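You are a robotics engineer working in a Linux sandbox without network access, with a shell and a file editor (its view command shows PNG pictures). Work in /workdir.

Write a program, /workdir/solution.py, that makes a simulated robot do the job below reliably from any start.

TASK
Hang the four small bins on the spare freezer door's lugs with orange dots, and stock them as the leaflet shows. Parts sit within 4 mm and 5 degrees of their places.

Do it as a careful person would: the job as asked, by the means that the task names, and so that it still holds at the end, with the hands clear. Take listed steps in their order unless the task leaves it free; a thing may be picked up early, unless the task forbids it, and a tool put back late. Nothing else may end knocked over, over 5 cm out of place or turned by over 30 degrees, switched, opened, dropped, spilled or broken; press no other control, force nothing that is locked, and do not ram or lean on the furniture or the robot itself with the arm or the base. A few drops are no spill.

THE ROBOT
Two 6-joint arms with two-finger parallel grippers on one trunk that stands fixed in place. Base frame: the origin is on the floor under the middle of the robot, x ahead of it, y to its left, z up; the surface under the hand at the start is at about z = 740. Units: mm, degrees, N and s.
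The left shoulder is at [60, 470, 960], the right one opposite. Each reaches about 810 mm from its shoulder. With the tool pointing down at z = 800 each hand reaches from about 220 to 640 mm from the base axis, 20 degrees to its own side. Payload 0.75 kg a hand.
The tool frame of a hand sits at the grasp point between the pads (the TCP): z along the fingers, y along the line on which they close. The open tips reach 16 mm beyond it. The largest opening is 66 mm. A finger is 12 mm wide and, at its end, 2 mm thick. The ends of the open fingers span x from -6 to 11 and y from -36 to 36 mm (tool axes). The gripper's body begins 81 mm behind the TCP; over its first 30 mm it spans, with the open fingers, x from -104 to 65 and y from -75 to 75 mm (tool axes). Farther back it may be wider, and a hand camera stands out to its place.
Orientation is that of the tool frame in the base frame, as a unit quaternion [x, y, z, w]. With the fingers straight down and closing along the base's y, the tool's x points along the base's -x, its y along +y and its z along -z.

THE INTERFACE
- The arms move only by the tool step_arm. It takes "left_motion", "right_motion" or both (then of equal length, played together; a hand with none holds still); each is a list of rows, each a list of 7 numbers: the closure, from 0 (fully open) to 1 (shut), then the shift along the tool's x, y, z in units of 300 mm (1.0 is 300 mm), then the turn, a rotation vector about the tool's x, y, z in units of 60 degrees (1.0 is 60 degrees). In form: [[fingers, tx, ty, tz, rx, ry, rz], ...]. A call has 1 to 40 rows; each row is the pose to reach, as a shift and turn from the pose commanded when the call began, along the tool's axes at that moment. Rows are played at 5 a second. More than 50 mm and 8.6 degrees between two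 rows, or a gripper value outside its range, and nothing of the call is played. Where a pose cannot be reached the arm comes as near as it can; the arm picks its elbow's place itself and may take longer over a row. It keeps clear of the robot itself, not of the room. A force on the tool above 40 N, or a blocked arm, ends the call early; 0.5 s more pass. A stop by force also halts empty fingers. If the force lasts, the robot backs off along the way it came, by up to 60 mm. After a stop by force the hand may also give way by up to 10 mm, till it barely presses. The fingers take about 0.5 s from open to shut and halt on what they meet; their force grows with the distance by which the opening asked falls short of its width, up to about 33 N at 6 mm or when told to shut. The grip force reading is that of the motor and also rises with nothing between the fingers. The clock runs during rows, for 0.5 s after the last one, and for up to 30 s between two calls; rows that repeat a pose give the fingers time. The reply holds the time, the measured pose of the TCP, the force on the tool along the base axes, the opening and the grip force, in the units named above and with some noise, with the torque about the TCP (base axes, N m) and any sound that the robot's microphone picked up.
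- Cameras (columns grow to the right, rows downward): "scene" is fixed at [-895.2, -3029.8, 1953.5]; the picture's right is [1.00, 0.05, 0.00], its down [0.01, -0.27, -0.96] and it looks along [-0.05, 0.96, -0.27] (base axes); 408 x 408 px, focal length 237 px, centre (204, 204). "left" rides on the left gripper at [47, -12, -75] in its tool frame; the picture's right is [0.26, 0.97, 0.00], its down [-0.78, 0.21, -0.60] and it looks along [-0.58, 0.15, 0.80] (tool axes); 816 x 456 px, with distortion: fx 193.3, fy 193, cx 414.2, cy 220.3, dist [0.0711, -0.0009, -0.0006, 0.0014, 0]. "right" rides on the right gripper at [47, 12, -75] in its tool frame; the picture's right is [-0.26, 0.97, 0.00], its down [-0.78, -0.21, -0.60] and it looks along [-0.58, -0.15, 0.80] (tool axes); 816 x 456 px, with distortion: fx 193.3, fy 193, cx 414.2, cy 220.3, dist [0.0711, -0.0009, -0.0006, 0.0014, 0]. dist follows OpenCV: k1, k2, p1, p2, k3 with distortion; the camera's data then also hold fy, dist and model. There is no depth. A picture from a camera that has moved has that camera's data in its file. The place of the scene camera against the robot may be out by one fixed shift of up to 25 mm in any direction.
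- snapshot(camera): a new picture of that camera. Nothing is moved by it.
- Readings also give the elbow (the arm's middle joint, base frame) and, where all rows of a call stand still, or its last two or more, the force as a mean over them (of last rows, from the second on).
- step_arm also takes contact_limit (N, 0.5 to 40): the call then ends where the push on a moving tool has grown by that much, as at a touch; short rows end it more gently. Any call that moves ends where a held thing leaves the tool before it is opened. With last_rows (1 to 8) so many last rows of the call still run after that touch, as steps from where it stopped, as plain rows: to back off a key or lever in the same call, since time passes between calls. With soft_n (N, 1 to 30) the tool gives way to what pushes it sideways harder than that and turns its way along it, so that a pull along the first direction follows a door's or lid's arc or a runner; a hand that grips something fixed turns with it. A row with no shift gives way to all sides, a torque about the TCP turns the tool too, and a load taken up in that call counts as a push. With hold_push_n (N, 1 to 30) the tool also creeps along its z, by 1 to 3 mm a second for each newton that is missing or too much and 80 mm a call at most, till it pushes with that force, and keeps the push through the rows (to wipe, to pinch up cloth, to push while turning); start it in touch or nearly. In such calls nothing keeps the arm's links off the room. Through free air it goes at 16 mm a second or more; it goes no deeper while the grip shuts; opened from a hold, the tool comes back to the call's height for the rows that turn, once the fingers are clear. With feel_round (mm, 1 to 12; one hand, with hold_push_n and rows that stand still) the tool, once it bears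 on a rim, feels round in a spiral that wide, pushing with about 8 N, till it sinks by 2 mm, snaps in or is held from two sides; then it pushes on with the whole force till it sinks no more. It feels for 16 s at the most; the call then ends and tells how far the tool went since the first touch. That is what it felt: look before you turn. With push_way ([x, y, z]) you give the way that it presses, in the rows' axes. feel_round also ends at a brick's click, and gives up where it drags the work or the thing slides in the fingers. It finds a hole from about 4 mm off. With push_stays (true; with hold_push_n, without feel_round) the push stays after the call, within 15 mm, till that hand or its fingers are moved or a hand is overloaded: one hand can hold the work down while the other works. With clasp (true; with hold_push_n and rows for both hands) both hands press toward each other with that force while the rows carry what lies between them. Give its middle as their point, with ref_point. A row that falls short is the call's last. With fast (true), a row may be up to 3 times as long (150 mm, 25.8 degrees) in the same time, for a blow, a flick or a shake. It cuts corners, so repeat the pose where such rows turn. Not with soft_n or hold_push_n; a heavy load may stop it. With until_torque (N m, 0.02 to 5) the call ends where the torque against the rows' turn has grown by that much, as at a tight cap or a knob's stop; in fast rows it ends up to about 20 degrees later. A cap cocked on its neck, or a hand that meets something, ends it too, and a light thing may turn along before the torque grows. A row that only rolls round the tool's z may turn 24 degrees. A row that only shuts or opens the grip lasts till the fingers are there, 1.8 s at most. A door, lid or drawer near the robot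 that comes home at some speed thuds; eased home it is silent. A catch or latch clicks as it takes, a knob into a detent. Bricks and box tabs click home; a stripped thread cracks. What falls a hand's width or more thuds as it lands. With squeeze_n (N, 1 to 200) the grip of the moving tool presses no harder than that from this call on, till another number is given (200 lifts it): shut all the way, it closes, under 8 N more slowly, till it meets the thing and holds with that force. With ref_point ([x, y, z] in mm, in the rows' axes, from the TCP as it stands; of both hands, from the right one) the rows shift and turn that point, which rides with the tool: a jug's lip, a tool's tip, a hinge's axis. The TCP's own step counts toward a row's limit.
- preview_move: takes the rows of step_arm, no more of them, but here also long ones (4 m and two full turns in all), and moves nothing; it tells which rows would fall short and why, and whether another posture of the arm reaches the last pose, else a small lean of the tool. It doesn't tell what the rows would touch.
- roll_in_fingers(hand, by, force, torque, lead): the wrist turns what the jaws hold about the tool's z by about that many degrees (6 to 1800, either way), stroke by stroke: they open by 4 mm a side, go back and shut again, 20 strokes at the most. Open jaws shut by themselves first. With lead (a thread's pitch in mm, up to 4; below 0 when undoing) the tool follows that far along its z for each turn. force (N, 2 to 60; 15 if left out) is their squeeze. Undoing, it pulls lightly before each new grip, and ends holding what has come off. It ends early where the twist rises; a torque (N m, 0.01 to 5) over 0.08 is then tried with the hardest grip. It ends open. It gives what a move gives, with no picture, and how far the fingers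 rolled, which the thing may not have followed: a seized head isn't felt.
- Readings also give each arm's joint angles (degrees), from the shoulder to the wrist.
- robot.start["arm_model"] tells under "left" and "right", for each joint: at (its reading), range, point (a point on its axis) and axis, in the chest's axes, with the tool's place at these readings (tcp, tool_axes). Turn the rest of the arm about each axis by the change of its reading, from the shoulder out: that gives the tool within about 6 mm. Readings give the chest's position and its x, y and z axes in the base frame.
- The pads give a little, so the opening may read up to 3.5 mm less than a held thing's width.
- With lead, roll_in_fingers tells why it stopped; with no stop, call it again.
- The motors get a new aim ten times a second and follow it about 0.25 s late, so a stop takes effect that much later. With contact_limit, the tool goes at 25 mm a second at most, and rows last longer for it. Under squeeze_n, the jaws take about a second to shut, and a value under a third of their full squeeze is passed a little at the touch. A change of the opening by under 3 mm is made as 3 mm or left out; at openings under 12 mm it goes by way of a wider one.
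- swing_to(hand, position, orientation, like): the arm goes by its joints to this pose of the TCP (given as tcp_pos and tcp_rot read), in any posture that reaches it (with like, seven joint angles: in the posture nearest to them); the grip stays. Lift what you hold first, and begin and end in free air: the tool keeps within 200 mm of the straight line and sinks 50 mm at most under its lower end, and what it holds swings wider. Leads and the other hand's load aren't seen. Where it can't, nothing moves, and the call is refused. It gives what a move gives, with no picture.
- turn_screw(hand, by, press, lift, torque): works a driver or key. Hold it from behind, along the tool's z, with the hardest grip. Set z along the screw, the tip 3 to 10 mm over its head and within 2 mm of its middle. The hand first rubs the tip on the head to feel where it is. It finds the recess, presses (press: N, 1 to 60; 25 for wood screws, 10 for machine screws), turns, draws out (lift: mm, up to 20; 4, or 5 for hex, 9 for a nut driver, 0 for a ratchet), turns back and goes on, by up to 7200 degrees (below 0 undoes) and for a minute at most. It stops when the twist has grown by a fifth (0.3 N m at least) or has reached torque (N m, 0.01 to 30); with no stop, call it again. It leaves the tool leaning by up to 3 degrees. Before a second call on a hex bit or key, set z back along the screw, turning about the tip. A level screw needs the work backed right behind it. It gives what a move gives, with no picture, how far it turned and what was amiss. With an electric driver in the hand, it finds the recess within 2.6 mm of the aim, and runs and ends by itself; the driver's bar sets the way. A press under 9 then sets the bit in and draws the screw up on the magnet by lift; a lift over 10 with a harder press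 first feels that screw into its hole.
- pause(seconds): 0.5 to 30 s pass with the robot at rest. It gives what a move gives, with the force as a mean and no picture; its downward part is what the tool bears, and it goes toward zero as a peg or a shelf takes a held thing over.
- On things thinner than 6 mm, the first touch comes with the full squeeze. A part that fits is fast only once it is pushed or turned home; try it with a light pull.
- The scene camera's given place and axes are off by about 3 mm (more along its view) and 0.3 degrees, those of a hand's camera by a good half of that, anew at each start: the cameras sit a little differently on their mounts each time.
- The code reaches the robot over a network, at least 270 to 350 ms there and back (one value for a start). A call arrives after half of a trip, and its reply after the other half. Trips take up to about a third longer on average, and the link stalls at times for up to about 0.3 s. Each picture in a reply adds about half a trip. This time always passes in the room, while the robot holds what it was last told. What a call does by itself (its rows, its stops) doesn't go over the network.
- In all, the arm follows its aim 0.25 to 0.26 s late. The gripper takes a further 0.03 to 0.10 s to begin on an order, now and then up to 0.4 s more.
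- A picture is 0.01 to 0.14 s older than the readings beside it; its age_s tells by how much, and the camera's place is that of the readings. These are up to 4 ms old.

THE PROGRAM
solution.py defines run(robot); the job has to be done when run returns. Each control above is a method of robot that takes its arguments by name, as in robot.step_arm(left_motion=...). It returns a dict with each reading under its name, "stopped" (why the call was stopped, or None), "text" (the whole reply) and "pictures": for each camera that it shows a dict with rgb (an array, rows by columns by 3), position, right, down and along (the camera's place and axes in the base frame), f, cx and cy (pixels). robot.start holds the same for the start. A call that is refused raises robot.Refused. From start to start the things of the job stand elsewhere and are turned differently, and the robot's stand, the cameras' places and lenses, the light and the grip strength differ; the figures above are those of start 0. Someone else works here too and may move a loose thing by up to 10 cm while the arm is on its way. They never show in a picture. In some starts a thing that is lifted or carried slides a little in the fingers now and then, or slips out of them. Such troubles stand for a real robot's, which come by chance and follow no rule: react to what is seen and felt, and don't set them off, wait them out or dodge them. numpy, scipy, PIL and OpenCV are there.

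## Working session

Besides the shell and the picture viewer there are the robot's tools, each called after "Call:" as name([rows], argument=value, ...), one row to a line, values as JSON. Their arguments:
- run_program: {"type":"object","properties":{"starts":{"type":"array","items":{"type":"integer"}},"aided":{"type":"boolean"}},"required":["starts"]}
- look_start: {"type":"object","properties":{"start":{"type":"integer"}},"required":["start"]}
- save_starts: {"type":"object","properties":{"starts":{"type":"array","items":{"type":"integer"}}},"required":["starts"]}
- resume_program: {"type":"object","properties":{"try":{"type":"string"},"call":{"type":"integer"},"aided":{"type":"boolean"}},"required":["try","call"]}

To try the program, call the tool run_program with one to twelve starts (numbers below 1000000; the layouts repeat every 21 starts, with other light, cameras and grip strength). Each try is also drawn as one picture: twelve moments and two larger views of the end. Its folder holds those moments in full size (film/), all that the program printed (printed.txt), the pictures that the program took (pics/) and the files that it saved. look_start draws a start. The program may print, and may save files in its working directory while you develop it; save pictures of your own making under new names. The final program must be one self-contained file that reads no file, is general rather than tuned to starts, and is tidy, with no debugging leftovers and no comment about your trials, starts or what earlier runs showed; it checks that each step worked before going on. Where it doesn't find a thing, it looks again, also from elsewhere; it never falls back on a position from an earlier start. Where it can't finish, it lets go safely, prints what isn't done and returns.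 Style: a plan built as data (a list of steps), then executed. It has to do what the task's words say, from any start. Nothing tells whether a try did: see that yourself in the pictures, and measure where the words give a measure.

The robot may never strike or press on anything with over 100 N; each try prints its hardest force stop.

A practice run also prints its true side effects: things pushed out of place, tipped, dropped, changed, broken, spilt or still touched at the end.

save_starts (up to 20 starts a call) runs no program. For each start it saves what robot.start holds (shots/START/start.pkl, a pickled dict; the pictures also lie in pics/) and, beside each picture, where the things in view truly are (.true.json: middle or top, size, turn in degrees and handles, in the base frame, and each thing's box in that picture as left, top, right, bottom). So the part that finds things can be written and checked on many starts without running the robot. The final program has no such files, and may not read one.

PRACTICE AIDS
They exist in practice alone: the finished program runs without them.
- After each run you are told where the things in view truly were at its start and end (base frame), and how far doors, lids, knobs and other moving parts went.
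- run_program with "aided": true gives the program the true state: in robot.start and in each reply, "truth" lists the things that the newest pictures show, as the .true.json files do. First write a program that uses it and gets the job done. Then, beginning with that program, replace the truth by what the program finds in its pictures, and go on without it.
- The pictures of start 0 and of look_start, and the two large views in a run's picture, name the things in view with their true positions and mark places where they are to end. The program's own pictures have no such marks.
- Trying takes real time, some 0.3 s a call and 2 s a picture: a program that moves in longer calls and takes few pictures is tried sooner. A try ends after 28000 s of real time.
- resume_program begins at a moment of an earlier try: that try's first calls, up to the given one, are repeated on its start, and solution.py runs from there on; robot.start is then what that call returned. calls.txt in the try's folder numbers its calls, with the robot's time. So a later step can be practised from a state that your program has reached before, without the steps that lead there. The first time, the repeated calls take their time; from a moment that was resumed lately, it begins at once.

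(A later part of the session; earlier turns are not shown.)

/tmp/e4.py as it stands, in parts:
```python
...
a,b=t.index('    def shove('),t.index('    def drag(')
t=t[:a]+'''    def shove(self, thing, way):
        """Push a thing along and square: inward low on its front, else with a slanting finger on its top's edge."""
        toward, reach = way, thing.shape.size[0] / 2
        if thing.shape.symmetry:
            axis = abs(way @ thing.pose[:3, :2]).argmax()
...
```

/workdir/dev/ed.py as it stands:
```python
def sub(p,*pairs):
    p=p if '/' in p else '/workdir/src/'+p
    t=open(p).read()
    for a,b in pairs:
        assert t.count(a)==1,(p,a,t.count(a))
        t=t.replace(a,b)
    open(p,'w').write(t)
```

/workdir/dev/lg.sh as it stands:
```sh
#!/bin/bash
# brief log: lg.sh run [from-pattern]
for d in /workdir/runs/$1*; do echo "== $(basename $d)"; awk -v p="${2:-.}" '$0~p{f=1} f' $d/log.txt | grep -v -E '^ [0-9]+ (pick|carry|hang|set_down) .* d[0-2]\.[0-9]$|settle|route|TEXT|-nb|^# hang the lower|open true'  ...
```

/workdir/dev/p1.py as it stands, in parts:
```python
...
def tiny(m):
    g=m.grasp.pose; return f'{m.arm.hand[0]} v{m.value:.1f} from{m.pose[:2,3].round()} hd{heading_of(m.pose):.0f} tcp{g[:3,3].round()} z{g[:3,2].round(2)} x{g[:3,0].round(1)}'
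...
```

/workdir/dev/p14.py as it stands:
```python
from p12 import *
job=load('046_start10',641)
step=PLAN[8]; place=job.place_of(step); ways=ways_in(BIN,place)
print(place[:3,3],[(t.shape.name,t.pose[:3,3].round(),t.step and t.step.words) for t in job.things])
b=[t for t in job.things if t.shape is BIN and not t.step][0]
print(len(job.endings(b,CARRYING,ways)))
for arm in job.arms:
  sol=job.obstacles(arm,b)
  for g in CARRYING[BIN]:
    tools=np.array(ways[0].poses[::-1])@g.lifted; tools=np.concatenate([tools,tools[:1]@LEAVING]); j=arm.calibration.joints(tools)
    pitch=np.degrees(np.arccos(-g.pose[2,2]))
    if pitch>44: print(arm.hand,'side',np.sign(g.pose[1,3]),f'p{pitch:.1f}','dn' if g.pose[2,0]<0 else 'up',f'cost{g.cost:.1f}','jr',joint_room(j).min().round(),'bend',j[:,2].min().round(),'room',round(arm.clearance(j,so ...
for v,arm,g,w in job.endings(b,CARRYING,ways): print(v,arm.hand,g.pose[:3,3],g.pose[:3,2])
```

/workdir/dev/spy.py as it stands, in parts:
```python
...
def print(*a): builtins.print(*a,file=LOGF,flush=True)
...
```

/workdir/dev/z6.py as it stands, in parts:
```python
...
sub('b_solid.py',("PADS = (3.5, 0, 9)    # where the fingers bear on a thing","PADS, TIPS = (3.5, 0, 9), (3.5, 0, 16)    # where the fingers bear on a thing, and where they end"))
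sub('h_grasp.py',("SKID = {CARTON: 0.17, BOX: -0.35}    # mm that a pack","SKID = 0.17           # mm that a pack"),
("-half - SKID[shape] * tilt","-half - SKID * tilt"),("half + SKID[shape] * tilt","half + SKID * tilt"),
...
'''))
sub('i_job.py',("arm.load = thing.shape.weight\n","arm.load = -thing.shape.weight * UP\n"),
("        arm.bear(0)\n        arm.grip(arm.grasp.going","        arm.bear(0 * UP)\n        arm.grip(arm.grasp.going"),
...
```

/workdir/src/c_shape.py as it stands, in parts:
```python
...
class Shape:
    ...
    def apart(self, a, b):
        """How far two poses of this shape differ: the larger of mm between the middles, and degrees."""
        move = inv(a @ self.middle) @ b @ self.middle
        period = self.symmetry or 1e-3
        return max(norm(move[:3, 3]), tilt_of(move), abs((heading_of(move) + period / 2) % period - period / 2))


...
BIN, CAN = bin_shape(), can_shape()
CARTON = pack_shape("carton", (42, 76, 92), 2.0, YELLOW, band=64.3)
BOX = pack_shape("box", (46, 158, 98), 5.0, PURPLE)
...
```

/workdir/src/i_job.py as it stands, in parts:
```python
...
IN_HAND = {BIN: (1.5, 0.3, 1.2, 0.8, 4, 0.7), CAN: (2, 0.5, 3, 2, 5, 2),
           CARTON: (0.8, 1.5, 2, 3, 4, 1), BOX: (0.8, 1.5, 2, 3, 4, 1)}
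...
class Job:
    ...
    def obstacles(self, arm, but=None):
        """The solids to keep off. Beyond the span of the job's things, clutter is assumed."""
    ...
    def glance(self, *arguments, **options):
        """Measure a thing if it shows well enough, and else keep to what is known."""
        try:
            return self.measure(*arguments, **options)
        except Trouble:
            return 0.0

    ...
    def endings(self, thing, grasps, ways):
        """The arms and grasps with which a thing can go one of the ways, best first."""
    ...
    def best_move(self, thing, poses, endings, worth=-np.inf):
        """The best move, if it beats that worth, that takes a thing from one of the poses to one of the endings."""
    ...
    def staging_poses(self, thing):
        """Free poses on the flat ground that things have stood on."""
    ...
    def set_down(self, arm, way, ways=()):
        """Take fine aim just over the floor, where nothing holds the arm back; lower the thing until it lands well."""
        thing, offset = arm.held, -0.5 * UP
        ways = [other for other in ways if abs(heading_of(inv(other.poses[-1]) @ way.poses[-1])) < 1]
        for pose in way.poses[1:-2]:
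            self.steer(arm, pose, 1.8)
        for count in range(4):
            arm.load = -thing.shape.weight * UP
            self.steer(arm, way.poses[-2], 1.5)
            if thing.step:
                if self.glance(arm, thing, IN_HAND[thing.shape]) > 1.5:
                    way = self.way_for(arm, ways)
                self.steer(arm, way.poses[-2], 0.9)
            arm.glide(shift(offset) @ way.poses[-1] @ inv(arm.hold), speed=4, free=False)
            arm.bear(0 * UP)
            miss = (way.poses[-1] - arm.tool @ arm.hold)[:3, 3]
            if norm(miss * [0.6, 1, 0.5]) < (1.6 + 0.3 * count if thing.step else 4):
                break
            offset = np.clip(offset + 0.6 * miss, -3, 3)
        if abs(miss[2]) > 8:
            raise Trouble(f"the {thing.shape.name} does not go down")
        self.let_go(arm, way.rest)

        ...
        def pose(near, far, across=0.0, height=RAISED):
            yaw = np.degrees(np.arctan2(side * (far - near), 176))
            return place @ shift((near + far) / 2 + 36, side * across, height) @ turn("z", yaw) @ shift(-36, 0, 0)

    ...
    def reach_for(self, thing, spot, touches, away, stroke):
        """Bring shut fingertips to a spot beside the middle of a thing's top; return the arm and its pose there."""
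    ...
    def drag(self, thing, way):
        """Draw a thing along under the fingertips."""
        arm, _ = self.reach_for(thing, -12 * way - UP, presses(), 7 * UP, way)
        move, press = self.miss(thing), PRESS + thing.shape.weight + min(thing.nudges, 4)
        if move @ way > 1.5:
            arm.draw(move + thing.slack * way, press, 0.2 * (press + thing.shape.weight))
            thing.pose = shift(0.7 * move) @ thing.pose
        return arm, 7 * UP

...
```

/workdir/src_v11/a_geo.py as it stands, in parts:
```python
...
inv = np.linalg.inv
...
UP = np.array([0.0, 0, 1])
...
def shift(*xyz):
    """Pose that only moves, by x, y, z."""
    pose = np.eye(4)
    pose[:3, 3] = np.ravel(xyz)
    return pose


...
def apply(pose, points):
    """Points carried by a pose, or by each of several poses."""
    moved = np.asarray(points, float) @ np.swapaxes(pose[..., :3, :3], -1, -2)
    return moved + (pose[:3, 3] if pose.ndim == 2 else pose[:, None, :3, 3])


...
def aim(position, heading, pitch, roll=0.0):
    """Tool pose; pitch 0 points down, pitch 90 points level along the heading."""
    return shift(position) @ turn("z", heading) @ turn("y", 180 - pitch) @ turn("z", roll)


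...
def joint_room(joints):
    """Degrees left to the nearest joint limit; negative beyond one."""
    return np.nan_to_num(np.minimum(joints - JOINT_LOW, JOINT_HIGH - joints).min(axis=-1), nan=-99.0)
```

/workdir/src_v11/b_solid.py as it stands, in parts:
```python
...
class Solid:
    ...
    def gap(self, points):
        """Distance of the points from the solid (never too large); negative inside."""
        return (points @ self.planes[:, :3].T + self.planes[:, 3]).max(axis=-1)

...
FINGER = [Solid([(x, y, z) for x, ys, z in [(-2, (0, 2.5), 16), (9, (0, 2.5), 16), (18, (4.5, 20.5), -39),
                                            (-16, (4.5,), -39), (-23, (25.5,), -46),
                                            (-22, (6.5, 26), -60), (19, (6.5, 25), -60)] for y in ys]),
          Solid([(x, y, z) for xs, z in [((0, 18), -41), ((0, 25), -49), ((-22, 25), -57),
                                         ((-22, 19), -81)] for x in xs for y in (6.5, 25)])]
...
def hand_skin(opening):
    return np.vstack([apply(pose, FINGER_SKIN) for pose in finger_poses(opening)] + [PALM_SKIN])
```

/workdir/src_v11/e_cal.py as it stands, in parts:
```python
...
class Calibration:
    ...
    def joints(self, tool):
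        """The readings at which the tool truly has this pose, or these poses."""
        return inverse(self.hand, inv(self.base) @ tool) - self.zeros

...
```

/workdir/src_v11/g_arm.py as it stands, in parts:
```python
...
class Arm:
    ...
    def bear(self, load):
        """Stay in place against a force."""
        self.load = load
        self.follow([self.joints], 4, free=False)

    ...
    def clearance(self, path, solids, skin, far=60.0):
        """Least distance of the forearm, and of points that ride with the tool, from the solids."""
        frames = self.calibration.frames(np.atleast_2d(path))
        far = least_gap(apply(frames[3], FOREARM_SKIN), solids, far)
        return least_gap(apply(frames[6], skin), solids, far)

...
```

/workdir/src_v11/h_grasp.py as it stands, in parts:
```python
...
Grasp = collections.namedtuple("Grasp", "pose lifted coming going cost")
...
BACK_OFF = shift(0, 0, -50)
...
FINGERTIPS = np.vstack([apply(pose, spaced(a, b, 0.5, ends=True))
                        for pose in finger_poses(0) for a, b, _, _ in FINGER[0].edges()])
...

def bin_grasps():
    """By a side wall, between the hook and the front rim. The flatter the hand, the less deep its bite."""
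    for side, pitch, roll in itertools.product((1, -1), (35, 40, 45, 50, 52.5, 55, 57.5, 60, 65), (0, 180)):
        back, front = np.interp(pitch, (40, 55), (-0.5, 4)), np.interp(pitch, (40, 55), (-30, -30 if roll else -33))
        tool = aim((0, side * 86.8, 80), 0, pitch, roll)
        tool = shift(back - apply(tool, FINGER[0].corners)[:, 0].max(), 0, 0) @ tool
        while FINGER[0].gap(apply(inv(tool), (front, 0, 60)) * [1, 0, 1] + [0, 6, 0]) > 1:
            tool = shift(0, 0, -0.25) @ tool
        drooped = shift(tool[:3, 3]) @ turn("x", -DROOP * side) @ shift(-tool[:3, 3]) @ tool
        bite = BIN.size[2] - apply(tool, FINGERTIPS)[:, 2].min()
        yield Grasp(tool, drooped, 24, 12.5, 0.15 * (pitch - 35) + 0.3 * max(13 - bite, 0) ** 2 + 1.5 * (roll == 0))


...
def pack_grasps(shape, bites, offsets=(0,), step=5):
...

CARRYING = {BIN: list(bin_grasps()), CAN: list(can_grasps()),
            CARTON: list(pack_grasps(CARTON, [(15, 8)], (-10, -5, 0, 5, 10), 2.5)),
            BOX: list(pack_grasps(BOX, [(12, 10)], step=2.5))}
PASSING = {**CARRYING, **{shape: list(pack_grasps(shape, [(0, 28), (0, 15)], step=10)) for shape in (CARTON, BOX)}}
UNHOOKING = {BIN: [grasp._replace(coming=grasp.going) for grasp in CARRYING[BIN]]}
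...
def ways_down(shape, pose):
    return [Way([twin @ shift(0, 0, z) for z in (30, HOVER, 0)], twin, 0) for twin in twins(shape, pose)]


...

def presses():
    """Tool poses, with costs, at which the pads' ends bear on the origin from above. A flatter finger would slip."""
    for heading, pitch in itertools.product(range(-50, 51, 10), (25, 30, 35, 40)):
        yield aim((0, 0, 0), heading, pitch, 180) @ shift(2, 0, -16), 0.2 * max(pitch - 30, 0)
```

```bash
cd /workdir/dev; export PYTHONPATH=$PYTHONPATH:../src; grep -E "move|^#" ../runs/046_start10/log.txt | cut -c1-120 | head -40; cat >> p14.py <<'EOF'
print('----',job.span,len(job.staging_poses(b)),[(g.corners.min(0),g.corners.max(0),h) for g,h in job.grounds])
arm=job.arms[0]; sol=job.obstacles(arm,b)
for g in CARRYING[BIN]:
    t=b.pose@g.pose; tools=np.array([t,t@BACK_OFF,shift(0,0,25)@t]); j=arm.calibration.joints(tools)
    pitch=np.degrees(np.arccos(-g.pose[2,2]))
    if pitch<53: print('side',np.sign(g.pose[1,3]),f'p{pitch:.1f}','dn' if g.pose[2,0]<0 else 'up',f'cost{g.cost:.1f}','jr',joint_room(j).min().round(),j[1].round(),'room',round(arm.clearance(j,sol,hand_skin(g.coming),20),1) if not np.isnan(j).any() else None)
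en=job.endings(b,CARRYING,ways); poses=job.staging_poses(b)
for _ in range(6):
    later=job.best_move(b,poses,en); print(tiny(later)); down=ways_down(BIN,later.pose); e2=job.endings(b,PASSING,down); print([(round(v,1),a.hand[0],np.sign(g.pose[1,3]),round(np.degrees(np.arccos(-g.pose[2,2]))),'dn' if g.pose[2,0]<0 else 'up') for v,a,g,w in e2]); print(job.best_move(b,[b.pose],e2).value)
    poses=[p for p in poses if BIN.apart(p,later.pose)>50]
EOF
python3 p14.py | sed -n '/----/,$p' | cut -c1-420
```

```text
# hang the lower left bin t179 call71
  move left v-5.7 from[503. 289.] hd-0 tcp[-17. -87.  59.] z[ 0.6  0.  -0.8] x[0.8 0.  0.6]
# hang the lower right bin t270 call104
  move left v-14.0 from[397. 289.] hd0 tcp[-18.  87.  61.] z[ 0.6  0.  -0.8] x[0.8 0.  0.6]
# stand the left can in the lower left bin t348 call136
  move left v9.8 from[399.   1.] hd1 tcp[-6.  0. 84.] z[ 0.9  0.  -0.5] x[-0.5  0.  -0.9]
  move left v9.9 from[399.  85.] hd8 tcp[-6.  0. 84.] z[ 0.9  0.  -0.5] x[-0.5  0.  -0.9]
# stand the middle can in the lower left bin t569 call220
  move left v1.2 from[399.  -5.] hd3 tcp[-7.  0. 83.] z[ 0.9  0.  -0.4] x[-0.4  0.  -0.9]
# stand the right can in the lower left bin t630 call245
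  move right v11.2 from[ 522. -121.] hd-89 tcp[ 3.  0. 85.] z[ 0.  0. -1.] x[-1.  0. -0.]
  move left v-6.1 from[399. -54.] hd-75 tcp[ -3.   0. 102.] z[ 0.6  0.  -0.8] x[-0.8  0.  -0.6]
# stand the left carton in the lower right bin t802 call307
  move right v10.1 from[ 399. -183.] hd3 tcp[-0. -4. 80.] z[ 0.   0.3 -0.9] x[-0.   0.9  0.3]
  move left v5.3 from[412.  18.] hd0 tcp[-3. -7. 95.] z[ 0.3 -0.1 -1. ] x[ 0.   1.  -0.1]
# stand the right carton in the lower right bin t1099 call434
  move right v4.4 from[ 392. -263.] hd-94 tcp[-0. -2. 93.] z[ 0.  0. -1.] x[-0. -1. -0.]
  move left v5.3 from[ 416. -100.] hd0 tcp[-4.  3. 96.] z[ 0.2 -0.6 -0.7] x[ 0.2  0.8 -0.6]
# hang the upper left bin t1376 call546
  move left v-0.3 from[397. 501.] hd0 tcp[-18. -87.  61.] z[ 0.6  0.  -0.8] x[0.8 0.  0.6]
  move left v-2.4 from[504. 501.] hd-0 tcp[-12. -87.  61.] z[ 0.7  0.  -0.7] x[-0.7  0.  -0.7]
  move left v-5.3 from[497. 289.] hd1 tcp[-18. -87.  61.] z[ 0.6  0.  -0.8] x[0.8 0.  0.6]
# hang the upper right bin t1629 call641
---- (np.float64(-285.04388550538215), np.float64(599.310514831701)) 148 [(array([355.4, 194.2, 731. ]), array([545.6, 599.2, 860. ]), np.float64(744.52868898833)), (array([ 372.4, -219.8,  731. ]), array([548.4, 113.4, 860. ]), np.float64(744.0729357656668))]
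side 1.0 p35.0 dn cost1.5 jr 5.0 [ -33.   -1.  148.   83.   19. -111.] room -4.0
side 1.0 p35.0 up cost0.0 jr 5.0 [-34.  -1. 149.  83.  19.  68.] room -2.3
side 1.0 p40.0 dn cost2.2 jr 10.0 [ -36.   -0.  152.  102.   23. -133.] room -3.1
side 1.0 p40.0 up cost0.8 jr 10.0 [-37.  -1. 152. 102.  24.  47.] room -3.3
side 1.0 p45.0 dn cost3.0 jr 6.0 [ -39.    2.  154.  115.   30. -149.] room -4.2
side 1.0 p45.0 up cost2.2 jr 15.0 [-40.   2. 155. 115.  31.  31.] room -4.3
side 1.0 p50.0 dn cost3.8 jr -1.0 [ -42.    6.  157.  123.   38. -160.] room -2.7
side 1.0 p50.0 up cost4.8 jr 13.0 [-43.   5. 157. 122.  39.  20.] room -13.6
side 1.0 p52.5 dn cost4.1 jr -3.0 [ -43.    8.  158.  125.   43. -165.] room -4.1
side 1.0 p52.5 up cost6.7 jr 12.0 [-44.   8. 158. 125.  43.  15.] room -18.4
side -1.0 p35.0 dn cost1.5 jr -3.0 [  17.   -5.  154. -108.    9.  122.] room 20
side -1.0 p35.0 up cost0.0 jr -2.0 [  17.   -6.  155. -107.   10.  -59.] room 11.8
side -1.0 p40.0 dn cost2.2 jr -2.0 [  18.   -5.  158. -136.   16.  152.] room 20
side -1.0 p40.0 up cost0.8 jr 4.0 [  19.   -6.  159. -136.   16.  -28.] room 1.5
side -1.0 p45.0 dn cost3.0 jr -7.0 [  20.   -2.  161. -148.   26.  165.] room 20
side -1.0 p45.0 up cost2.2 jr 8.0 [  21.   -3.  162. -147.   26.  -15.] room -4.1
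side -1.0 p50.0 dn cost3.8 jr -10.0 [  22.    2.  164. -153.   37.  173.] room 17.5
side -1.0 p50.0 up cost4.8 jr 5.0 [  23.    2.  165. -152.   38.   -7.] room -16.3
side -1.0 p52.5 dn cost4.1 jr -11.0 [  23.    5.  166. -154.   43.  176.] room 15.7
side -1.0 p52.5 up cost6.7 jr 4.0 [  24.    5.  166. -154.   44.   -4.] room -21.1
l v-8.1 from[414. -28.] hd0 tcp[-11.  87.  62.] z[ 0.8  0.  -0.6] x[-0.6  0.  -0.8]
[(np.float64(12.0), 'l', np.float64(1.0), 35, 'up'), (np.float64(12.0), 'r', np.float64(-1.0), 35, 'up'), (np.float64(11.2), 'l', np.float64(1.0), 40, 'up'), (np.float64(11.2), 'r', np.float64(-1.0), 40, 'up'), (np.float64(10.5), 'l', np.float64(1.0), 35, 'dn'), (np.float64(10.5), 'r', np.float64(-1.0), 35, 'dn'), (np.float64(9.8), 'r', np.float64(1.0), 35, 'up'), (np.float64(9.8), 'l', np.float64(1.0), 40, 'dn'), (n
-inf
l v-8.9 from[467. 314.] hd20 tcp[-17.  87.  61.] z[ 0.7  0.  -0.7] x[0.7 0.  0.7]
[(np.float64(12.0), 'l', np.float64(-1.0), 35, 'up'), (np.float64(11.7), 'l', np.float64(1.0), 35, 'up'), (np.float64(11.2), 'l', np.float64(1.0), 40, 'up'), (np.float64(11.2), 'l', np.float64(-1.0), 40, 'up'), (np.float64(10.5), 'l', np.float64(-1.0), 35, 'dn'), (np.float64(10.1), 'l', np.float64(1.0), 35, 'dn'), (np.float64(9.8), 'l', np.float64(1.0), 45, 'up'), (np.float64(9.8), 'l', np.float64(-1.0), 45, 'up'), (
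-inf
l v-9.5 from[467. 386.] hd20 tcp[-17.  87.  61.] z[ 0.7  0.  -0.7] x[0.7 0.  0.7]
[(np.float64(12.0), 'l', np.float64(-1.0), 35, 'up'), (np.float64(11.2), 'l', np.float64(-1.0), 40, 'up'), (np.float64(10.5), 'l', np.float64(-1.0), 35, 'dn'), (np.float64(10.0), 'l', np.float64(1.0), 40, 'up'), (np.float64(9.8), 'l', np.float64(1.0), 45, 'up'), (np.float64(9.8), 'l', np.float64(-1.0), 45, 'up'), (np.float64(9.8), 'l', np.float64(-1.0), 40, 'dn'), (np.float64(9.0), 'l', np.float64(-1.0), 45, 'dn'), (
-inf
l v-10.0 from[453. 434.] hd20 tcp[-17.  87.  61.] z[ 0.7  0.  -0.7] x[0.7 0.  0.7]
[(np.float64(12.0), 'l', np.float64(-1.0), 35, 'up'), (np.float64(11.2), 'l', np.float64(-1.0), 40, 'up'), (np.float64(10.5), 'l', np.float64(-1.0), 35, 'dn'), (np.float64(9.8), 'l', np.float64(-1.0), 45, 'up'), (np.float64(9.8), 'l', np.float64(-1.0), 40, 'dn'), (np.float64(9.7), 'l', np.float64(1.0), 45, 'up'), (np.float64(9.0), 'l', np.float64(-1.0), 45, 'dn'), (np.float64(8.2), 'l', np.float64(-1.0), 50, 'dn'), (
-inf
l v-10.3 from[453. 386.] hd-40 tcp[-17.  87.  61.] z[ 0.7  0.  -0.7] x[0.7 0.  0.7]
[(np.float64(12.0), 'l', np.float64(1.0), 35, 'up'), (np.float64(11.2), 'l', np.float64(1.0), 40, 'up'), (np.float64(10.5), 'l', np.float64(1.0), 35, 'dn'), (np.float64(9.8), 'l', np.float64(1.0), 45, 'up'), (np.float64(9.8), 'l', np.float64(1.0), 40, 'dn'), (np.float64(9.7), 'l', np.float64(-1.0), 45, 'up'), (np.float64(9.0), 'l', np.float64(1.0), 45, 'dn'), (np.float64(8.3), 'l', np.float64(-1.0), 40, 'up'), (np.fl
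-inf
l v-10.4 from[453. 314.] hd-40 tcp[-17.  87.  61.] z[ 0.7  0.  -0.7] x[0.7 0.  0.7]
[(np.float64(11.6), 'l', np.float64(1.0), 35, 'up'), (np.float64(11.2), 'l', np.float64(1.0), 40, 'up'), (np.float64(10.1), 'l', np.float64(1.0), 35, 'dn'), (np.float64(9.8), 'l', np.float64(1.0), 45, 'up'), (np.float64(9.7), 'l', np.float64(1.0), 40, 'dn'), (np.float64(9.0), 'l', np.float64(1.0), 45, 'dn'), (np.float64(8.2), 'l', np.float64(1.0), 50, 'dn'), (np.float64(7.9), 'l', np.float64(1.0), 52, 'dn'), (np.floa
-inf
```

```bash
cd /workdir; sed -n 70,124p src/a_geo.py; cat src/e_cal.py; cat dev/pl.sh
```

```text
    """Tool pose; pitch 0 points down, pitch 90 points level along the heading."""
    return shift(position) @ turn("z", heading) @ turn("y", 180 - pitch) @ turn("z", roll)


def heading_of(pose):
    return np.degrees(np.arctan2(pose[1, 0], pose[0, 0]))


def tilt_of(pose):
    return np.degrees(np.arccos(np.clip(pose[2, 2], -1, 1)))


# -------------------------------------------------------------- kinematics

SHOULDER = {"left": np.array([60.0, 470, 960]), "right": np.array([60.0, -470, 960])}
MIRROR = {"left": -1, "right": 1}
JOINT_AXES = "zyyzyz"
LINKS = [shift(link) for link in
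         [(0, 0, 0), (0, 0, 0), (60, 0, 300), (0, 0, 200), (0, 0, 100), (0, 0, 0)]]
WRIST_TO_TCP = 199.5
JOINT_LOW = np.array([-165, -98, 18, -168, 12, -168])
JOINT_HIGH = np.array([165, 66, 170, 168, 120, 168])


def chain(hand, joints):
    """Frames of the six joints and of the tool, for one or several sets of joint angles."""
    pose, frames = shift(SHOULDER[hand]), []
    for axis, link, angle in zip(JOINT_AXES, LINKS, np.transpose(joints)):
        pose = pose @ link @ turn(axis, angle * MIRROR[hand] if axis == "z" else angle)
        frames.append(pose)
    return frames + [pose @ shift(0, 0, WRIST_TO_TCP)]


def forward(hand, joints):
    return chain(hand, joints)[-1]


def inverse(hand, pose):
    """Joint angles for one or several tool poses, elbow up and wrist unflipped; NaN if out of reach."""
    x, y, z = np.moveaxis(pose[..., :3, 3] - WRIST_TO_TCP * pose[..., :3, 2] - SHOULDER[hand], -1, 0)
    upper, fore, knee = np.hypot(60, 300), 300.0, np.arctan2(60, 300)
    cosine = (x * x + y * y + z * z - upper ** 2 - fore ** 2) / (2 * upper * fore)
    bend = np.arccos(np.where(abs(cosine) > 1, np.nan, cosine))
    yaw = np.arctan2(y, x)
    lean = np.arctan2(np.hypot(x, y), z) - knee - np.arctan2(fore * np.sin(bend), upper + fore * np.cos(bend))
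    rest = turn("y", -np.degrees(lean + bend + knee)) @ turn("z", -np.degrees(yaw)) @ pose
    side = MIRROR[hand]
    return np.degrees(np.stack([side * yaw, lean, bend + knee, side * np.arctan2(rest[..., 1, 2], rest[..., 0, 2]),
                                np.arccos(np.clip(rest[..., 2, 2], -1, 1)),
                                side * np.arctan2(rest[..., 2, 1], -rest[..., 2, 0])], axis=-1))


def joint_room(joints):
    """Degrees left to the nearest joint limit; negative beyond one."""
    return np.nan_to_num(np.minimum(joints - JOINT_LOW, JOINT_HIGH - joints).min(axis=-1), nan=-99.0)
from d_view import *

# ------------------------------------------------------------- calibration

# The door's frame: origin on the table under the middle rib's front, x into the door.
DOT_SIDES = np.array([(209.5, 4.7), (-4.7, -209.5)])    # left column, right column
DOT_SITES = np.array([[[(0, y, z) for y in sides] for z in LUG_HEIGHTS] for sides in DOT_SIDES])
TABLE = 740.0


class Calibration:
    """How an arm differs from its readings: joint zeros, shoulder pose and camera mount."""

    SPREAD = np.array([1.5, 0.4, 0.4, 4, 4, 4, 20, 20, 8, 0.3, 0.3, 2, 1.3, 1.3, 3.5, 0.15, 0.15, 0.15])

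    def __init__(self, hand, tool, picture):
        self.hand, side = hand, MIRROR[hand]
        self.mount = shift(47.1, 12.5 * side, -75.2) @ turn("z", 90 + 14.85 * side) @ turn("x", -36.63)
        self.slip = picture["position"] - (tool @ self.mount)[:3, 3]    # of the pictures' data
        self.white = np.ones(3)
        self.expected = np.zeros(18)
        self.adopt(self.expected)

    def adopt(self, values):
        self.values, self.zeros = values, values[:6]
        self.base = shift(SHOULDER[self.hand]) @ twist(values[6:12]) @ shift(-SHOULDER[self.hand])
        self.eye = self.mount @ twist(values[12:])
        self.placed = weakref.WeakKeyDictionary()    # the views' poses under these values

    def readings(self, picture):
        """The joint readings at which a picture was taken."""
        return inverse(self.hand, shift(-self.slip) @ eye_pose(picture) @ inv(self.mount))

    def frames(self, joints):
        return [self.base @ frame for frame in chain(self.hand, joints + self.zeros)]

    def tool(self, joints):
        return self.base @ forward(self.hand, joints + self.zeros)

    def camera(self, joints):
        return self.tool(joints) @ self.eye

    def joints(self, tool):
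        """The readings at which the tool truly has this pose, or these poses."""
        return inverse(self.hand, inv(self.base) @ tool) - self.zeros

    def guesses(self, views, count=6):
        """Likely sets of values, each with the door's pose and the dots' levels that go with it."""
        joints = np.array([view.joints for view in views for _ in view.dots])
        if len(joints) < 12:
            return []
        rays = np.vstack([view.rays(view.dots) for view in views])
        read = forward(self.hand, joints)
        places, found = np.arange(-60.0, 300, 6), []
        for wrist in itertools.product(np.linspace(-7.5, 7.5, 7), repeat=3):
            tools = forward(self.hand, joints + np.r_[0, 0, 0, wrist])
            offset = (read - tools)[:, :3, 3].mean(axis=0)
            eyes = tools @ self.mount
            starts, ways = eyes[:, :3, 3] + offset, np.einsum("nij,nj->ni", eyes[:, :3, :3], rays)
            for x in np.arange(570.0, 700, 28):
                hits = starts + ways * ((x - starts[:, 0]) / np.maximum(ways[:, 0], 0.05))[:, None]
                level = np.exp(-((hits[:, 2, None] - TABLE - LUG_HEIGHTS) / 14) ** 2)
                across = hits[:, 1] - places[:, None, None, None] - DOT_SIDES[..., None]
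                votes = (np.exp(-(across / 14) ** 2) @ level).clip(max=len(views) / 2).swapaxes(2, 3)
                scores = np.sort(votes.sum(axis=3), axis=2)[..., -2:].sum(axis=(1, 2))
                best = scores.argmax()
                found.append((scores[best], np.r_[0, 0, 0, wrist, offset, np.zeros(9)],
                              shift(x, places[best], TABLE), best_levels(votes[best])))
        return [guess[1:] for guess in sorted(found, key=lambda guess: -guess[0])[:count]]

    def refine(self, views, dots, tolerances):
        """Fit the values so that the dots (in the room) fall on their spots; return the matches."""
        pairs = []
        for tolerance in tolerances:
            pairs = [(view, dot, spot) for view in views for dot, spot in match(view, dots, tolerance)]
            if len(pairs) < 10:
                return []
            joints = np.array([view.joints for view, _, _ in pairs])
            points = dots[[dot for _, dot, _ in pairs]]
            spots = np.array([view.dots[spot] for view, _, spot in pairs])

            def misses(values):
                self.adopt(values)
                eyes = self.camera(joints)
                local = np.einsum("nji,nj->ni", eyes[:, :3, :3], points - eyes[:, :3, 3])
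                miss = (views[0].pixels(local) - spots).ravel() / (0.1 + tolerance / 20)
                return np.r_[miss / (1 + (miss / 2) ** 2) ** 0.25,
                             (values - self.expected) / self.SPREAD]

            self.adopt(least_squares(misses, self.values, x_scale=self.SPREAD, max_nfev=12).x)
        self.white = np.median([view.whites[spot] for view, _, spot in pairs], axis=0)
        return pairs

    def settle(self, views, door=None):
        """Calibrate on views of the door; return its pose and the two dotted levels a column."""
        results = []
        for values, seen, levels in self.guesses(views):
            pose = seen if door is None else door
            values[6:9] += pose[:3, 3] - seen[:3, 3]
            self.expected = np.r_[np.zeros(6), values[6:]]
            self.adopt(values)
            for tolerances in (18, 12, 7, 4), (7, 4, 2, 1):
                pairs = self.refine(views, dots_of(pose, levels), tolerances)
                sites = apply(pose, DOT_SITES.reshape(-1, 3))
                hits = [site for view in views for site, _ in match(view, sites, tolerances[-1])]
                levels = best_levels(np.bincount(hits, minlength=len(sites)).reshape(2, -1, 2))
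            if len({dot for _, dot, _ in pairs}) >= 7:
                results.append((len(pairs), self.values, self.expected, self.white, pose, levels))
        if not results or max(result[0] for result in results) < 30:
            self.adopt(np.zeros(18))
            raise Trouble(f"the {self.hand} camera does not find the door's orange dots")
        _, values, self.expected, self.white, pose, levels = max(results, key=lambda result: result[0])
        self.adopt(values)
        return pose, levels


def best_levels(votes):
    """The two levels of each column whose dots, on both sides, have the most votes."""
    return np.sort(np.argsort(np.sqrt(votes).sum(axis=2), axis=1)[:, -2:], axis=1)


def dots_of(door, levels):
    return apply(door, np.vstack([sites[rows] for sites, rows in zip(DOT_SITES, levels)]).reshape(-1, 3))


def match(view, dots, tolerance):
    """Index pairs of dots and the spots of a picture that lie within the tolerance of them."""
    if not len(view.dots):
        return []
    apart = norm(view.project(dots)[:, None] - view.dots, axis=2)
    return [(dot, spot) for dot, spot in enumerate(apart.argmin(axis=1))
            if apart[dot, spot] < tolerance and apart[:, spot].argmin() == dot]
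#!/bin/bash
awk '/^start/{printf "\n%s %s: ",$2,$3; next} {r=($3=="RELAY"); a=r?$4:$3; v=r?$5:$4; match($0,/tilt[0-9]+/); t=substr($0,RSTART+4,RLENGTH-4); if($1=="no"||$1=="Traceback") printf "[%s] ",$0; else printf "%s%s%s%s%s ",substr($1,1,3),(r?">":"."),a,substr(v,2),(t>0?"/"t:"")} END{print ""}'
```

```bash
cd /workdir; for s in 10 6; do grep -B6 -A8 "is not where it should be" runs/046_start$s/log.txt | cut -c1-160; echo; done; grep -B5 -A8 "cannot go straight" runs/046_start*/log.txt | cut -c1-190
```

```text
  move left v9.8 from[399.   1.] hd1 tcp[-6.  0. 84.] z[ 0.9  0.  -0.5] x[-0.5  0.  -0.9]
 140 pick true[399.   1. 793.] yaw5 tilt0/0 err[-1.1  0.   0.8] dyaw0.0 tilt0.0 e0.83 c0.85 n55 op65.8 d1.0
   settle 0 tries miss 1.7 [ 0.2 -1.6 -0.7] bias [-0.1 -0.1  0.4  0.  -0.   0.1]
 142 pick true[399.   1. 793.] yaw5 tilt0/0 err[-0.9  0.3  0.8] dyaw0.0 tilt0.1 e0.73 c0.82 n51 op65.8 d0.4
   settle 3 tries miss 0.9 [0.2 0.8 0.1] bias [-0.   0.1 -0.1  0.1 -0.  -0.3]
 148 pick true[399.   2. 793.] yaw9 tilt1/1 err[-1.3 -1.4 28.9] dyaw0.0 tilt0.3 FAILED op48.0 
To stand the left can in the lower left bin: the can is not where it should be.
   WATCH 151 can [398.   3. 805.] -81.0 1 17
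 151 clear_hands true[398.   3. 805.] yaw9 tilt1/1 err[-0.4 -1.9 28.8] dyaw0.0 tilt0.2 FAILED op48.0 
   settle 6 tries miss 8.4 [ 2.9 -4.7 12.5] bias [-0.1  0.9  0.9  0.9 -0.6 -0.2]
 173 check true[400.  -5. 793.] yaw2 tilt0/0 err[-1.4  0.3  0.8] dyaw0.0 tilt0.0 e0.86 c0.86 n55 op61.6 d2.2
 173 check-nb true[399.  85. 793.] yaw-20 tilt0/0 err[-0.3 -0.3  0.6] dyaw0.0 tilt0.0 e0.84 c0.84 n53 op61.6 d0.7
 find 7 views 10 things 8s
  move left v9.9 from[399.  85.] hd8 tcp[-6.  0. 84.] z[ 0.9  0.  -0.5] x[-0.5  0.  -0.9]
 194 pick true[399.  85. 793.] yaw-20 tilt0/0 err[-0.3 -0.1  0.6] dyaw0.0 tilt0.0 e0.91 c0.86 n56 op66.0 d0.8

 182 check true[628. 223. 845.] yaw57 tilt2/2 err[-0.3  0.5 -3.1] dyaw0.0 tilt0.4 e0.90 c0.00 n42 op65.7 d0.8
 182 check-nb true[629. 279. 845.] yaw13 tilt2/2 err[ 0.   0.3 -0.4] dyaw0.0 tilt0.4 FAILED op65.7 
# stand the right can in the lower left bin t460 call182
  move right v10.5 from[ 623. -232.] hd-26 tcp[-1.  0. 86.] z[ 0.4  0.  -0.9] x[-0.9  0.  -0.4]
   WATCH 186 can [ 610. -285.  789.] 157.0 0 55
 186 pick true[ 610. -285.  789.] yaw67 tilt0/0 err[12.6 53.4 -0.2] dyaw0.0 tilt0.0 FAILED op66.0 
To stand the right can in the lower left bin: the can is not where it should be.
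 find 7 views 10 things 8s
  move right v10.8 from[ 611. -286.] hd-52 tcp[-1.  0. 86.] z[ 0.4  0.  -0.9] x[-0.9  0.  -0.4]
 208 pick true[ 610. -285.  789.] yaw67 tilt0/0 err[-1.3 -1.9 -0.6] dyaw0.0 tilt0.0 e0.84 c0.81 n88 op65.7 d2.3
 212 pick true[ 610. -285.  789.] yaw67 tilt0/0 err[-1.7 -1.5 -0.1] dyaw0.0 tilt0.5 e0.77 c0.82 n82 op65.7 d0.7
 216 pick true[ 608. -286.  812.] yaw67 tilt0/0 err[-1.8 -0.8 -0. ] dyaw0.0 tilt0.9 e0.82 c0.81 n65 op48.8 d0.6
 219 carry true[410. -68. 825.] yaw84 tilt1/1 err[-0.9 -0.7 -0.6] dyaw0.0 tilt0.2 e0.81 c0.77 n65 op48.8 d0.2
 225 check true[413. -67. 793.] yaw84 tilt0/0 err[-0.8 -0.5  0. ] dyaw0.0 tilt0.0 e0.85 c0.81 n88 op61.7 d2.0
  move left v-1.7 from[412. -67.] hd-70 tcp[ -3.   0. 102.] z[ 0.6  0.  -0.8] x[-0.8  0.  -0.6]

runs/046_start13/log.txt- 361 pick true[ 411. -123.  814.] yaw0 tilt1/1 err[ 0.3  0.6 -0.3] dyaw0.9 tilt1.0 e0.75 c0.87 n53 op43.2 d0.7
runs/046_start13/log.txt- 364 carry true[560. -33. 959.] yaw-1 tilt23/10 err[ 1.1 -0.1  0.6] dyaw0.9 tilt23.3 e0.89 c0.85 n54 op43.2 d1.0
runs/046_start13/log.txt- 369 set_down true[614. -34. 900.] yaw-1 tilt16/8 err[-0.1 -0.1  1. ] dyaw1.0 tilt16.8 e0.83 c0.79 n40 op43.0 d0.5
runs/046_start13/log.txt-   settle 6 tries miss 1.2 [-0.6 -0.   1.8] bias [ 0.  -0.5  0.5  0.1 -0.1 -0.1]
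runs/046_start13/log.txt- 381 set_down true[614. -34. 897.] yaw-1 tilt17/8 err[ 0.6 -0.3  0.9] dyaw1.1 tilt17.6 e0.91 c0.80 n37 op42.7 d1.2
runs/046_start13/log.txt:To stand the right carton in the lower right bin: the left arm cannot go straight to its goal.
runs/046_start13/log.txt- 387 clear_hands true[ 558.  -33. 1007.] yaw-2 tilt24/10 err[ 0.4 -0.5  0.9] dyaw1.4 tilt24.8 e0.94 c0.81 n53 op42.7 d0.4
runs/046_start13/log.txt-   settle 4 tries miss 0.6 [-0.3  0.7  0.4] bias [-0.  -0.1  0.   0.3 -0.1 -0.2]
runs/046_start13/log.txt- 398 check true[412. -30. 790.] yaw-21 tilt0/0 err[ 0.2 -0.2 -0. ] dyaw0.7 tilt0.0 e0.88 c0.81 n98 op63.6 d2.2
runs/046_start13/log.txt- find 7 views 10 things 7s
runs/046_start13/log.txt-  move left v-4.9 from[412. -30.] hd-21 tcp[-4. 14. 96.] z[ 0.2 -0.7 -0.7] x[ 0.2  0.7 -0.7]
runs/046_start13/log.txt- 420 pick true[412. -30. 790.] yaw-21 tilt0/0 err[0.1 0.2 0.1] dyaw0.7 tilt0.0 e0.90 c0.78 n101 op65.5 d0.6
runs/046_start13/log.txt- 422 pick true[412. -30. 790.] yaw-21 tilt0/0 err[ 0.1  0.1 -0. ] dyaw0.5 tilt0.2 e0.80 c0.85 n53 op65.5 d0.2
runs/046_start13/log.txt- 426 pick true[414. -31. 815.] yaw-21 tilt1/0 err[ 0.2 -0.4 -0.2] dyaw1.2 tilt1.1 e0.82 c0.85 n54 op42.8 d1.1
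```

```bash
cd /workdir; for s in 6 2 18; do N=60 W=135 dev/lg.sh 046_start$s 'right carton' | awk '/^# hang the upper left/{exit} {print}'; done; grep -c "no fingertip reaches the carton" runs/046_start*/log.txt
```

```text
== 046_start6
# stand the right carton in the lower right bin t802 call309
 move right v11.1 from[ 398. -245.] hd4 tcp[-0. -2. 80.] z[ 0. 0. -1.] x[-0. -1. -0.]
 328 check true[ 412. -116. 790.] yaw0 tilt0/0 err[-1.1 -0.3 0. ] dy-0.3 tilt0.0 e0.92 n58 op63.7 d0.9
 move left v-7.9 from[ 411. -116.] hd-0 tcp[-4. 15. 96.] z[ 0.2 -0.7 -0.7] x[ 0.2 0.7 -0.7]
 down true[614. -31. 890.] yaw-1 tilt15/10 err[ 0.2 -1.7 0.2] dy1.1 tilt15.9 j3 24
 WATCH 356 carton [628. -31. 887.] -91.0 2 15
 358 check true[628. -31. 887.] yaw-1 tilt2/1 err[-1. 1.4 -0.1] dy-0.0 tilt1.5 e0.86 n86 op64.4 d5.4
To stand the right carton in the lower right bin: no fingertip reaches the carton.
== 046_start2
# stand the right carton in the lower right bin t892 call368
 move right v-10.3 from[ 399. -233.] hd-177 tcp[-4. 12. 96.] z[ 0.2 0.4 -0.9] x[ 0.1 -0.9 -0.4]
 down true[618. -35. 891.] yaw1 tilt18/8 err[-1.2 -0.3 0.6] dy-1.1 tilt18.7 j3 33
 WATCH 422 carton [636. -35. 887.] 91.0 2 19
 424 check true[636. -35. 887.] yaw1 tilt2/2 err[-0.6 0. 0.5] dy-0.2 tilt2.2 e0.78 n136 op64.2 d2.2
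 shove right v-13.4 cost14.4 z [ 0.8 0.1 -0.5] x [-0.5 -0.1 -0.9] stroke [-3.3 -0. -2.8]
 428 reach_for true[636. -35. 887.] yaw1 tilt2/2 err[-0.7 0. 0.4] dy-0.2 tilt2.4 e0.86 n94 op65.7 d0.2
 439 shove true[636. -35. 887.] yaw0 tilt2/2 err[-0.8 0. 0.3] dy0.7 tilt2.5 e0.65 n57 op0.0 d0.1
 441 shove true[636. -35. 887.] yaw0 tilt2/1 err[-0.1 -0. -0.3] dy0.6 tilt2.6 e0.67 n58 op0.0 d0.9
 443 shove true[635. -35. 887.] yaw0 tilt2/1 err[ 0.2 -0.2 -0.3] dy0.4 tilt2.7 e0.66 n58 op0.0 d0.6
 445 shove true[635. -35. 886.] yaw0 tilt2/1 err[-0. -0.4 0.1] dy0.2 tilt2.8 e0.70 n59 op0.0 d0.7
 447 shove true[634. -35. 886.] yaw0 tilt2/1 err[ 0.4 -0.6 0.1] dy0.2 tilt2.8 e0.69 n60 op0.0 d0.6
 449 shove true[634. -35. 886.] yaw0 tilt2/2 err[ 0.8 -0.7 -0.8] dy0.1 tilt3.0 e0.69 n60 op0.0 d1.1
 451 shove true[633. -35. 886.] yaw0 tilt2/2 err[ 0.6 -0.6 -0.3] dy-0.3 tilt2.9 e0.67 n60 op0.0 d1.4
 453 shove true[632. -36. 886.] yaw-1 tilt2/2 err[ 0.5 0. -0.4] dy0.3 tilt3.0 e0.66 n60 op0.0 d1.2
 457 check true[631. -36. 887.] yaw-1 tilt2/2 err[-0.6 -0.3 0.3] dy0.0 tilt2.5 e0.87 n90 op66.0 d2.8
 shove right v-3.9 cost11.1 z [ 0.8 0.1 -0.6] x [-0.6 -0.1 -0.8] stroke [-1.5 0. -1.2]
 461 reach_for true[631. -36. 887.] yaw-1 tilt2/2 err[-0.6 -0.2 0.5] dy0.0 tilt2.3 e0.85 n98 op66.0 d0.2
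 472 shove true[631. -36. 887.] yaw-1 tilt2/2 err[-0. 0.1 0.4] dy-0.2 tilt2.3 e0.82 n84 op0.0 d0.6
 474 shove true[631. -36. 887.] yaw-1 tilt2/1 err[-0.1 0.2 0.1] dy-0.2 tilt2.4 e0.76 n68 op0.0 d0.3
 476 shove true[631. -36. 886.] yaw-1 tilt2/1 err[-0.4 -0.1 0.7] dy-0.2 tilt2.6 e0.75 n72 op0.0 d0.6
 478 shove true[629. -37. 887.] yaw-1 tilt2/1 err[ 0. 0.5 -0.1] dy-0.4 tilt2.5 e0.78 n74 op0.0 d1.6
 480 shove true[629. -37. 887.] yaw-1 tilt2/1 err[0.1 0.5 0.3] dy-0.5 tilt2.4 e0.76 n80 op0.0 d0.4
 482 shove true[629. -37. 887.] yaw-1 tilt2/1 err[0.1 0.4 0.3] dy-0.5 tilt2.4 e0.76 n72 op0.0 d0.1
 484 shove true[629. -37. 887.] yaw-1 tilt2/1 err[-0.5 0.3 0.1] dy-0.4 tilt2.3 e0.83 n88 op0.0 d0.6
 486 shove true[629. -36. 886.] yaw-1 tilt2/1 err[-0.3 -0.7 0.2] dy-0.0 tilt2.5 e0.80 n72 op0.0 d1.0
 490 check true[628. -37. 887.] yaw-1 tilt2/1 err[-0.3 0.1 0.3] dy-0.1 tilt2.3 e0.84 n82 op65.7 d1.5
== 046_start18
# stand the right carton in the lower right bin t815 call324
 move right v9.6 from[ 396. -251.] hd-176 tcp[-0. 6. 94.] z[ 0. 0.2 -1. ] x[-0. -1. -0.2]
 349 check true[ 426. -122. 790.] yaw0 tilt0/0 err[-0.4 -0.1 0.9] dy0.0 tilt0.0 e0.88 n58 op63.7 d5.2
 move left v-0.6 from[ 426. -122.] hd0 tcp[-4. 13. 96.] z[ 0.2 -0.6 -0.7] x[ 0.2 0.8 -0.6]
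 down true[615. -31. 890.] yaw0 tilt14/9 err[-0.3 -1.7 -0.4] dy-0.1 tilt13.8 j3 32
 WATCH 381 carton [626. -31. 887.] 90.0 2 15
 383 check true[626. -31. 887.] yaw0 tilt2/1 err[-0.6 0.3 -0.2] dy-0.8 tilt1.7 e0.80 n91 op63.8 d3.5
 shove left v1.5 cost3.4 z [ 0.8 -0.3 -0.6] x [ 0.5 -0.2 0.8] stroke [ 3.4 -0. 0. ]
 shove right v2.2 cost2.7 z [ 0.6 0.2 -0.8] x [0.7 0.3 0.6] stroke [ 3.4 -0. 0. ]
 389 reach_for true[626. -31. 887.] yaw0 tilt2/1 err[-0.4 0. 0.2] dy-0.5 tilt1.8 e0.80 n148 op65.7 d0.5
 396 shove true[626. -31. 887.] yaw0 tilt2/1 err[-0.3 0.5 -0.2] dy-0.4 tilt1.9 e0.75 n66 op0.0 d0.6
 398 shove true[628. -31. 887.] yaw-1 tilt2/1 err[-1. 0.6 -0.2] dy0.5 tilt1.9 e0.79 n64 op0.0 d1.3
 402 check true[628. -31. 887.] yaw-1 tilt2/1 err[-1.4 0.3 0.4] dy0.3 tilt1.6 e0.79 n149 op65.9 d0.8
To stand the right carton in the lower right bin: no fingertip reaches the carton.
runs/046_start10/log.txt:0
runs/046_start13/log.txt:0
runs/046_start18/log.txt:2
runs/046_start19/log.txt:0
runs/046_start2/log.txt:0
runs/046_start6/log.txt:8
```

```bash
cd /workdir/dev; export PYTHONPATH=$PYTHONPATH:../src; python3 - <<'EOF'
from ed import sub
sub('h_grasp.py',
('def bin_grasps():','def bin_grasps(pitches):'),
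('itertools.product((1, -1), (35, 40, 45, 50, 52.5, 55, 57.5, 60, 65), (0, 180)):','itertools.product((1, -1), pitches, (0, 180)):'),
('        while FINGER[0].gap(apply(inv(tool), (front, 0, 60)) * [1, 0, 1] + [0, 6, 0]) > 1:','        while tool[2, 3] > 57 and FINGER[0].gap(apply(inv(tool), (front, 0, 60)) * [1, 0, 1] + [0, 6, 0]) > 1:'),
('        yield Grasp(tool, drooped, 24, 12.5, 0.15 * (pitch - 35) + 0.3 * max(13 - bite, 0) ** 2 + 1.5 * (roll == 0))','        yield Grasp(tool, drooped, 24, 12.5, 0.15 * abs(pitch - 35) + 0.3 * max(13 - bite, 0) ** 2 + 1.5 * (roll == 0))'),
('CARRYING = {BIN: list(bin_grasps()), CAN','CARRYING = {BIN: list(bin_grasps((35, 40, 45, 50, 52.5, 55, 57.5, 60, 65))), CAN'),
('PASSING = {**CARRYING, **{shape: list(pack_grasps(shape, [(0, 28), (0, 15)], step=10)) for shape in (CARTON, BOX)}}',
 '''PASSING = {BIN: list(bin_grasps(range(5, 65, 5))), CAN: CARRYING[CAN],
           **{shape: list(pack_grasps(shape, [(0, 28), (0, 15)], step=10)) for shape in (CARTON, BOX)}}'''),
('''def presses():
    """Tool poses, with costs, at which the pads' ends bear on the origin from above. A flatter finger would slip."""
    for heading, pitch in itertools.product(range(-50, 51, 10), (25, 30, 35, 40)):
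        yield aim((0, 0, 0), heading, pitch, 180) @ shift(2, 0, -16), 0.2 * max(pitch - 30, 0)''',
'''def presses(way):
    """Tool poses, with costs, at which the pads' ends bear on a top to draw it along a way.

    A flatter finger would slip, and one nearer to the middle would tip the thing.
    """
    for heading, pitch, behind in itertools.product(range(-50, 51, 10), (25, 30, 35, 40), (12, 8, 4)):
        tool = aim(-behind * way, heading, pitch, 180) @ shift(2, 0, -16)
        yield tool, 0.2 * max(pitch - 30, 0) + 1.5 * (12 - behind)'''))
sub('i_job.py',
('self.reach_for(thing, -12 * way - UP, presses(), 7 * UP, way)','self.reach_for(thing, -UP, presses(way), 7 * UP, way)'),
('''            arm.bear(0 * UP)
            miss = (way.poses[-1]''','''            arm.bear(0 * UP)
            if thing.step:
                self.glance(arm, thing, IN_HAND[thing.shape])
            miss = (way.poses[-1]'''))
EOF
python3 p14.py | sed -n '/----/,$p' | cut -c1-120 | tail -18; python3 - <<'EOF'
from h_grasp import *
np.set_printoptions(suppress=True,precision=1)
for g in PASSING[BIN][:24]: print(round(np.degrees(np.arccos(-g.pose[2,2]))),'dn' if g.pose[2,0]<0 else 'up',g.pose[:3,3],'bite',round(60-apply(g.pose,FINGERTIPS)[:,2].min(),1),'tip x',apply(g.pose,FINGERTIPS)[:,0].min().round(1),apply(g.pose,FINGERTIPS)[:,0].max().round(1),round(g.cost,1))
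EOF
```

```text
l v-8.1 from[414. -28.] hd0 tcp[-11.  87.  62.] z[ 0.8  0.  -0.6] x[-0.6  0.  -0.8]
[(np.float64(12.0), 'l', np.float64(1.0), 35, 'up'), (np.float64(12.0), 'r', np.float64(-1.0), 35, 'up'), (np.float64(11
-12.183450367097976
l v-8.9 from[467. 314.] hd20 tcp[-17.  87.  61.] z[ 0.7  0.  -0.7] x[0.7 0.  0.7]
[(np.float64(12.0), 'l', np.float64(-1.0), 35, 'up'), (np.float64(11.7), 'l', np.float64(1.0), 35, 'up'), (np.float64(11
5.122886241309854
l v-9.5 from[467. 386.] hd20 tcp[-17.  87.  61.] z[ 0.7  0.  -0.7] x[0.7 0.  0.7]
[(np.float64(12.0), 'l', np.float64(-1.0), 35, 'up'), (np.float64(11.2), 'l', np.float64(-1.0), 30, 'up'), (np.float64(1
5.478810877256917
l v-10.0 from[453. 434.] hd20 tcp[-17.  87.  61.] z[ 0.7  0.  -0.7] x[0.7 0.  0.7]
[(np.float64(12.0), 'l', np.float64(-1.0), 35, 'up'), (np.float64(11.2), 'l', np.float64(-1.0), 30, 'up'), (np.float64(1
5.744940733232203
l v-10.3 from[453. 386.] hd-40 tcp[-17.  87.  61.] z[ 0.7  0.  -0.7] x[0.7 0.  0.7]
[(np.float64(12.0), 'l', np.float64(1.0), 35, 'up'), (np.float64(11.2), 'l', np.float64(1.0), 30, 'up'), (np.float64(11.
6.01844700281043
l v-10.4 from[453. 314.] hd-40 tcp[-17.  87.  61.] z[ 0.7  0.  -0.7] x[0.7 0.  0.7]
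[(np.float64(11.6), 'l', np.float64(1.0), 35, 'up'), (np.float64(11.2), 'l', np.float64(1.0), 40, 'up'), (np.float64(10.
5.944547635497328
5 dn [-19.4  86.8  68.8] bite 8.0 tip x -43.6 -0.5 13.6
5 up [-15.   86.8  57. ] bite 19.1 tip x -42.2 -0.5 4.5
10 dn [-15.2  86.8  57. ] bite 20.3 tip x -44.3 -0.5 5.2
10 up [-12.1  86.8  57. ] bite 19.1 tip x -44.2 -0.5 3.8
15 dn [-10.8  86.8  57. ] bite 20.8 tip x -44.7 -0.5 4.5
15 up [-13.3  86.8  57. ] bite 19.0 tip x -50.1 -0.5 3.0
20 dn [-7.9 86.8 57. ] bite 21.1 tip x -46.2 -0.5 3.8
20 up [-14.4  86.8  57. ] bite 18.7 tip x -55.6 -0.5 2.2
25 dn [-9.1 86.8 57. ] bite 21.3 tip x -51.7 -0.5 3.0
25 up [-15.4  86.8  57. ] bite 18.3 tip x -60.7 -0.5 1.5
30 dn [-10.2  86.8  57. ] bite 21.4 tip x -56.7 -0.5 2.2
30 up [-16.3  86.8  57.2] bite 17.6 tip x -65.3 -0.5 0.8
35 dn [-11.3  86.8  58.5] bite 19.8 tip x -61.3 -0.5 1.5
35 up [-17.   86.8  59.2] bite 15.0 tip x -69.5 -0.5 0.0
40 dn [-12.3  86.8  61. ] bite 17.0 tip x -65.4 -0.5 2.2
40 up [-17.7  86.8  60.8] bite 12.8 tip x -73.1 -0.5 0.8
45 dn [-11.7  86.8  61.2] bite 16.4 tip x -67.6 1.0 3.0
45 up [-16.7  86.8  61.2] bite 11.5 tip x -74.7 1.0 2.2
50 dn [-11.   86.8  62. ] bite 15.2 tip x -69.2 2.5 3.8
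50 up [-15.5  86.8  61.8] bite 10.1 tip x -75.6 2.5 4.8
55 dn [-10.3  86.8  62.8] bite 13.8 tip x -70.3 4.0 4.5
55 up [-14.3  86.8  62.5] bite 8.3 tip x -76.0 4.0 9.6
60 dn [-10.9  86.8  64.8] bite 11.0 tip x -72.3 4.0 6.4
60 up [-14.4  86.8  63.8] bite 6.0 tip x -77.3 4.0 18.5
```

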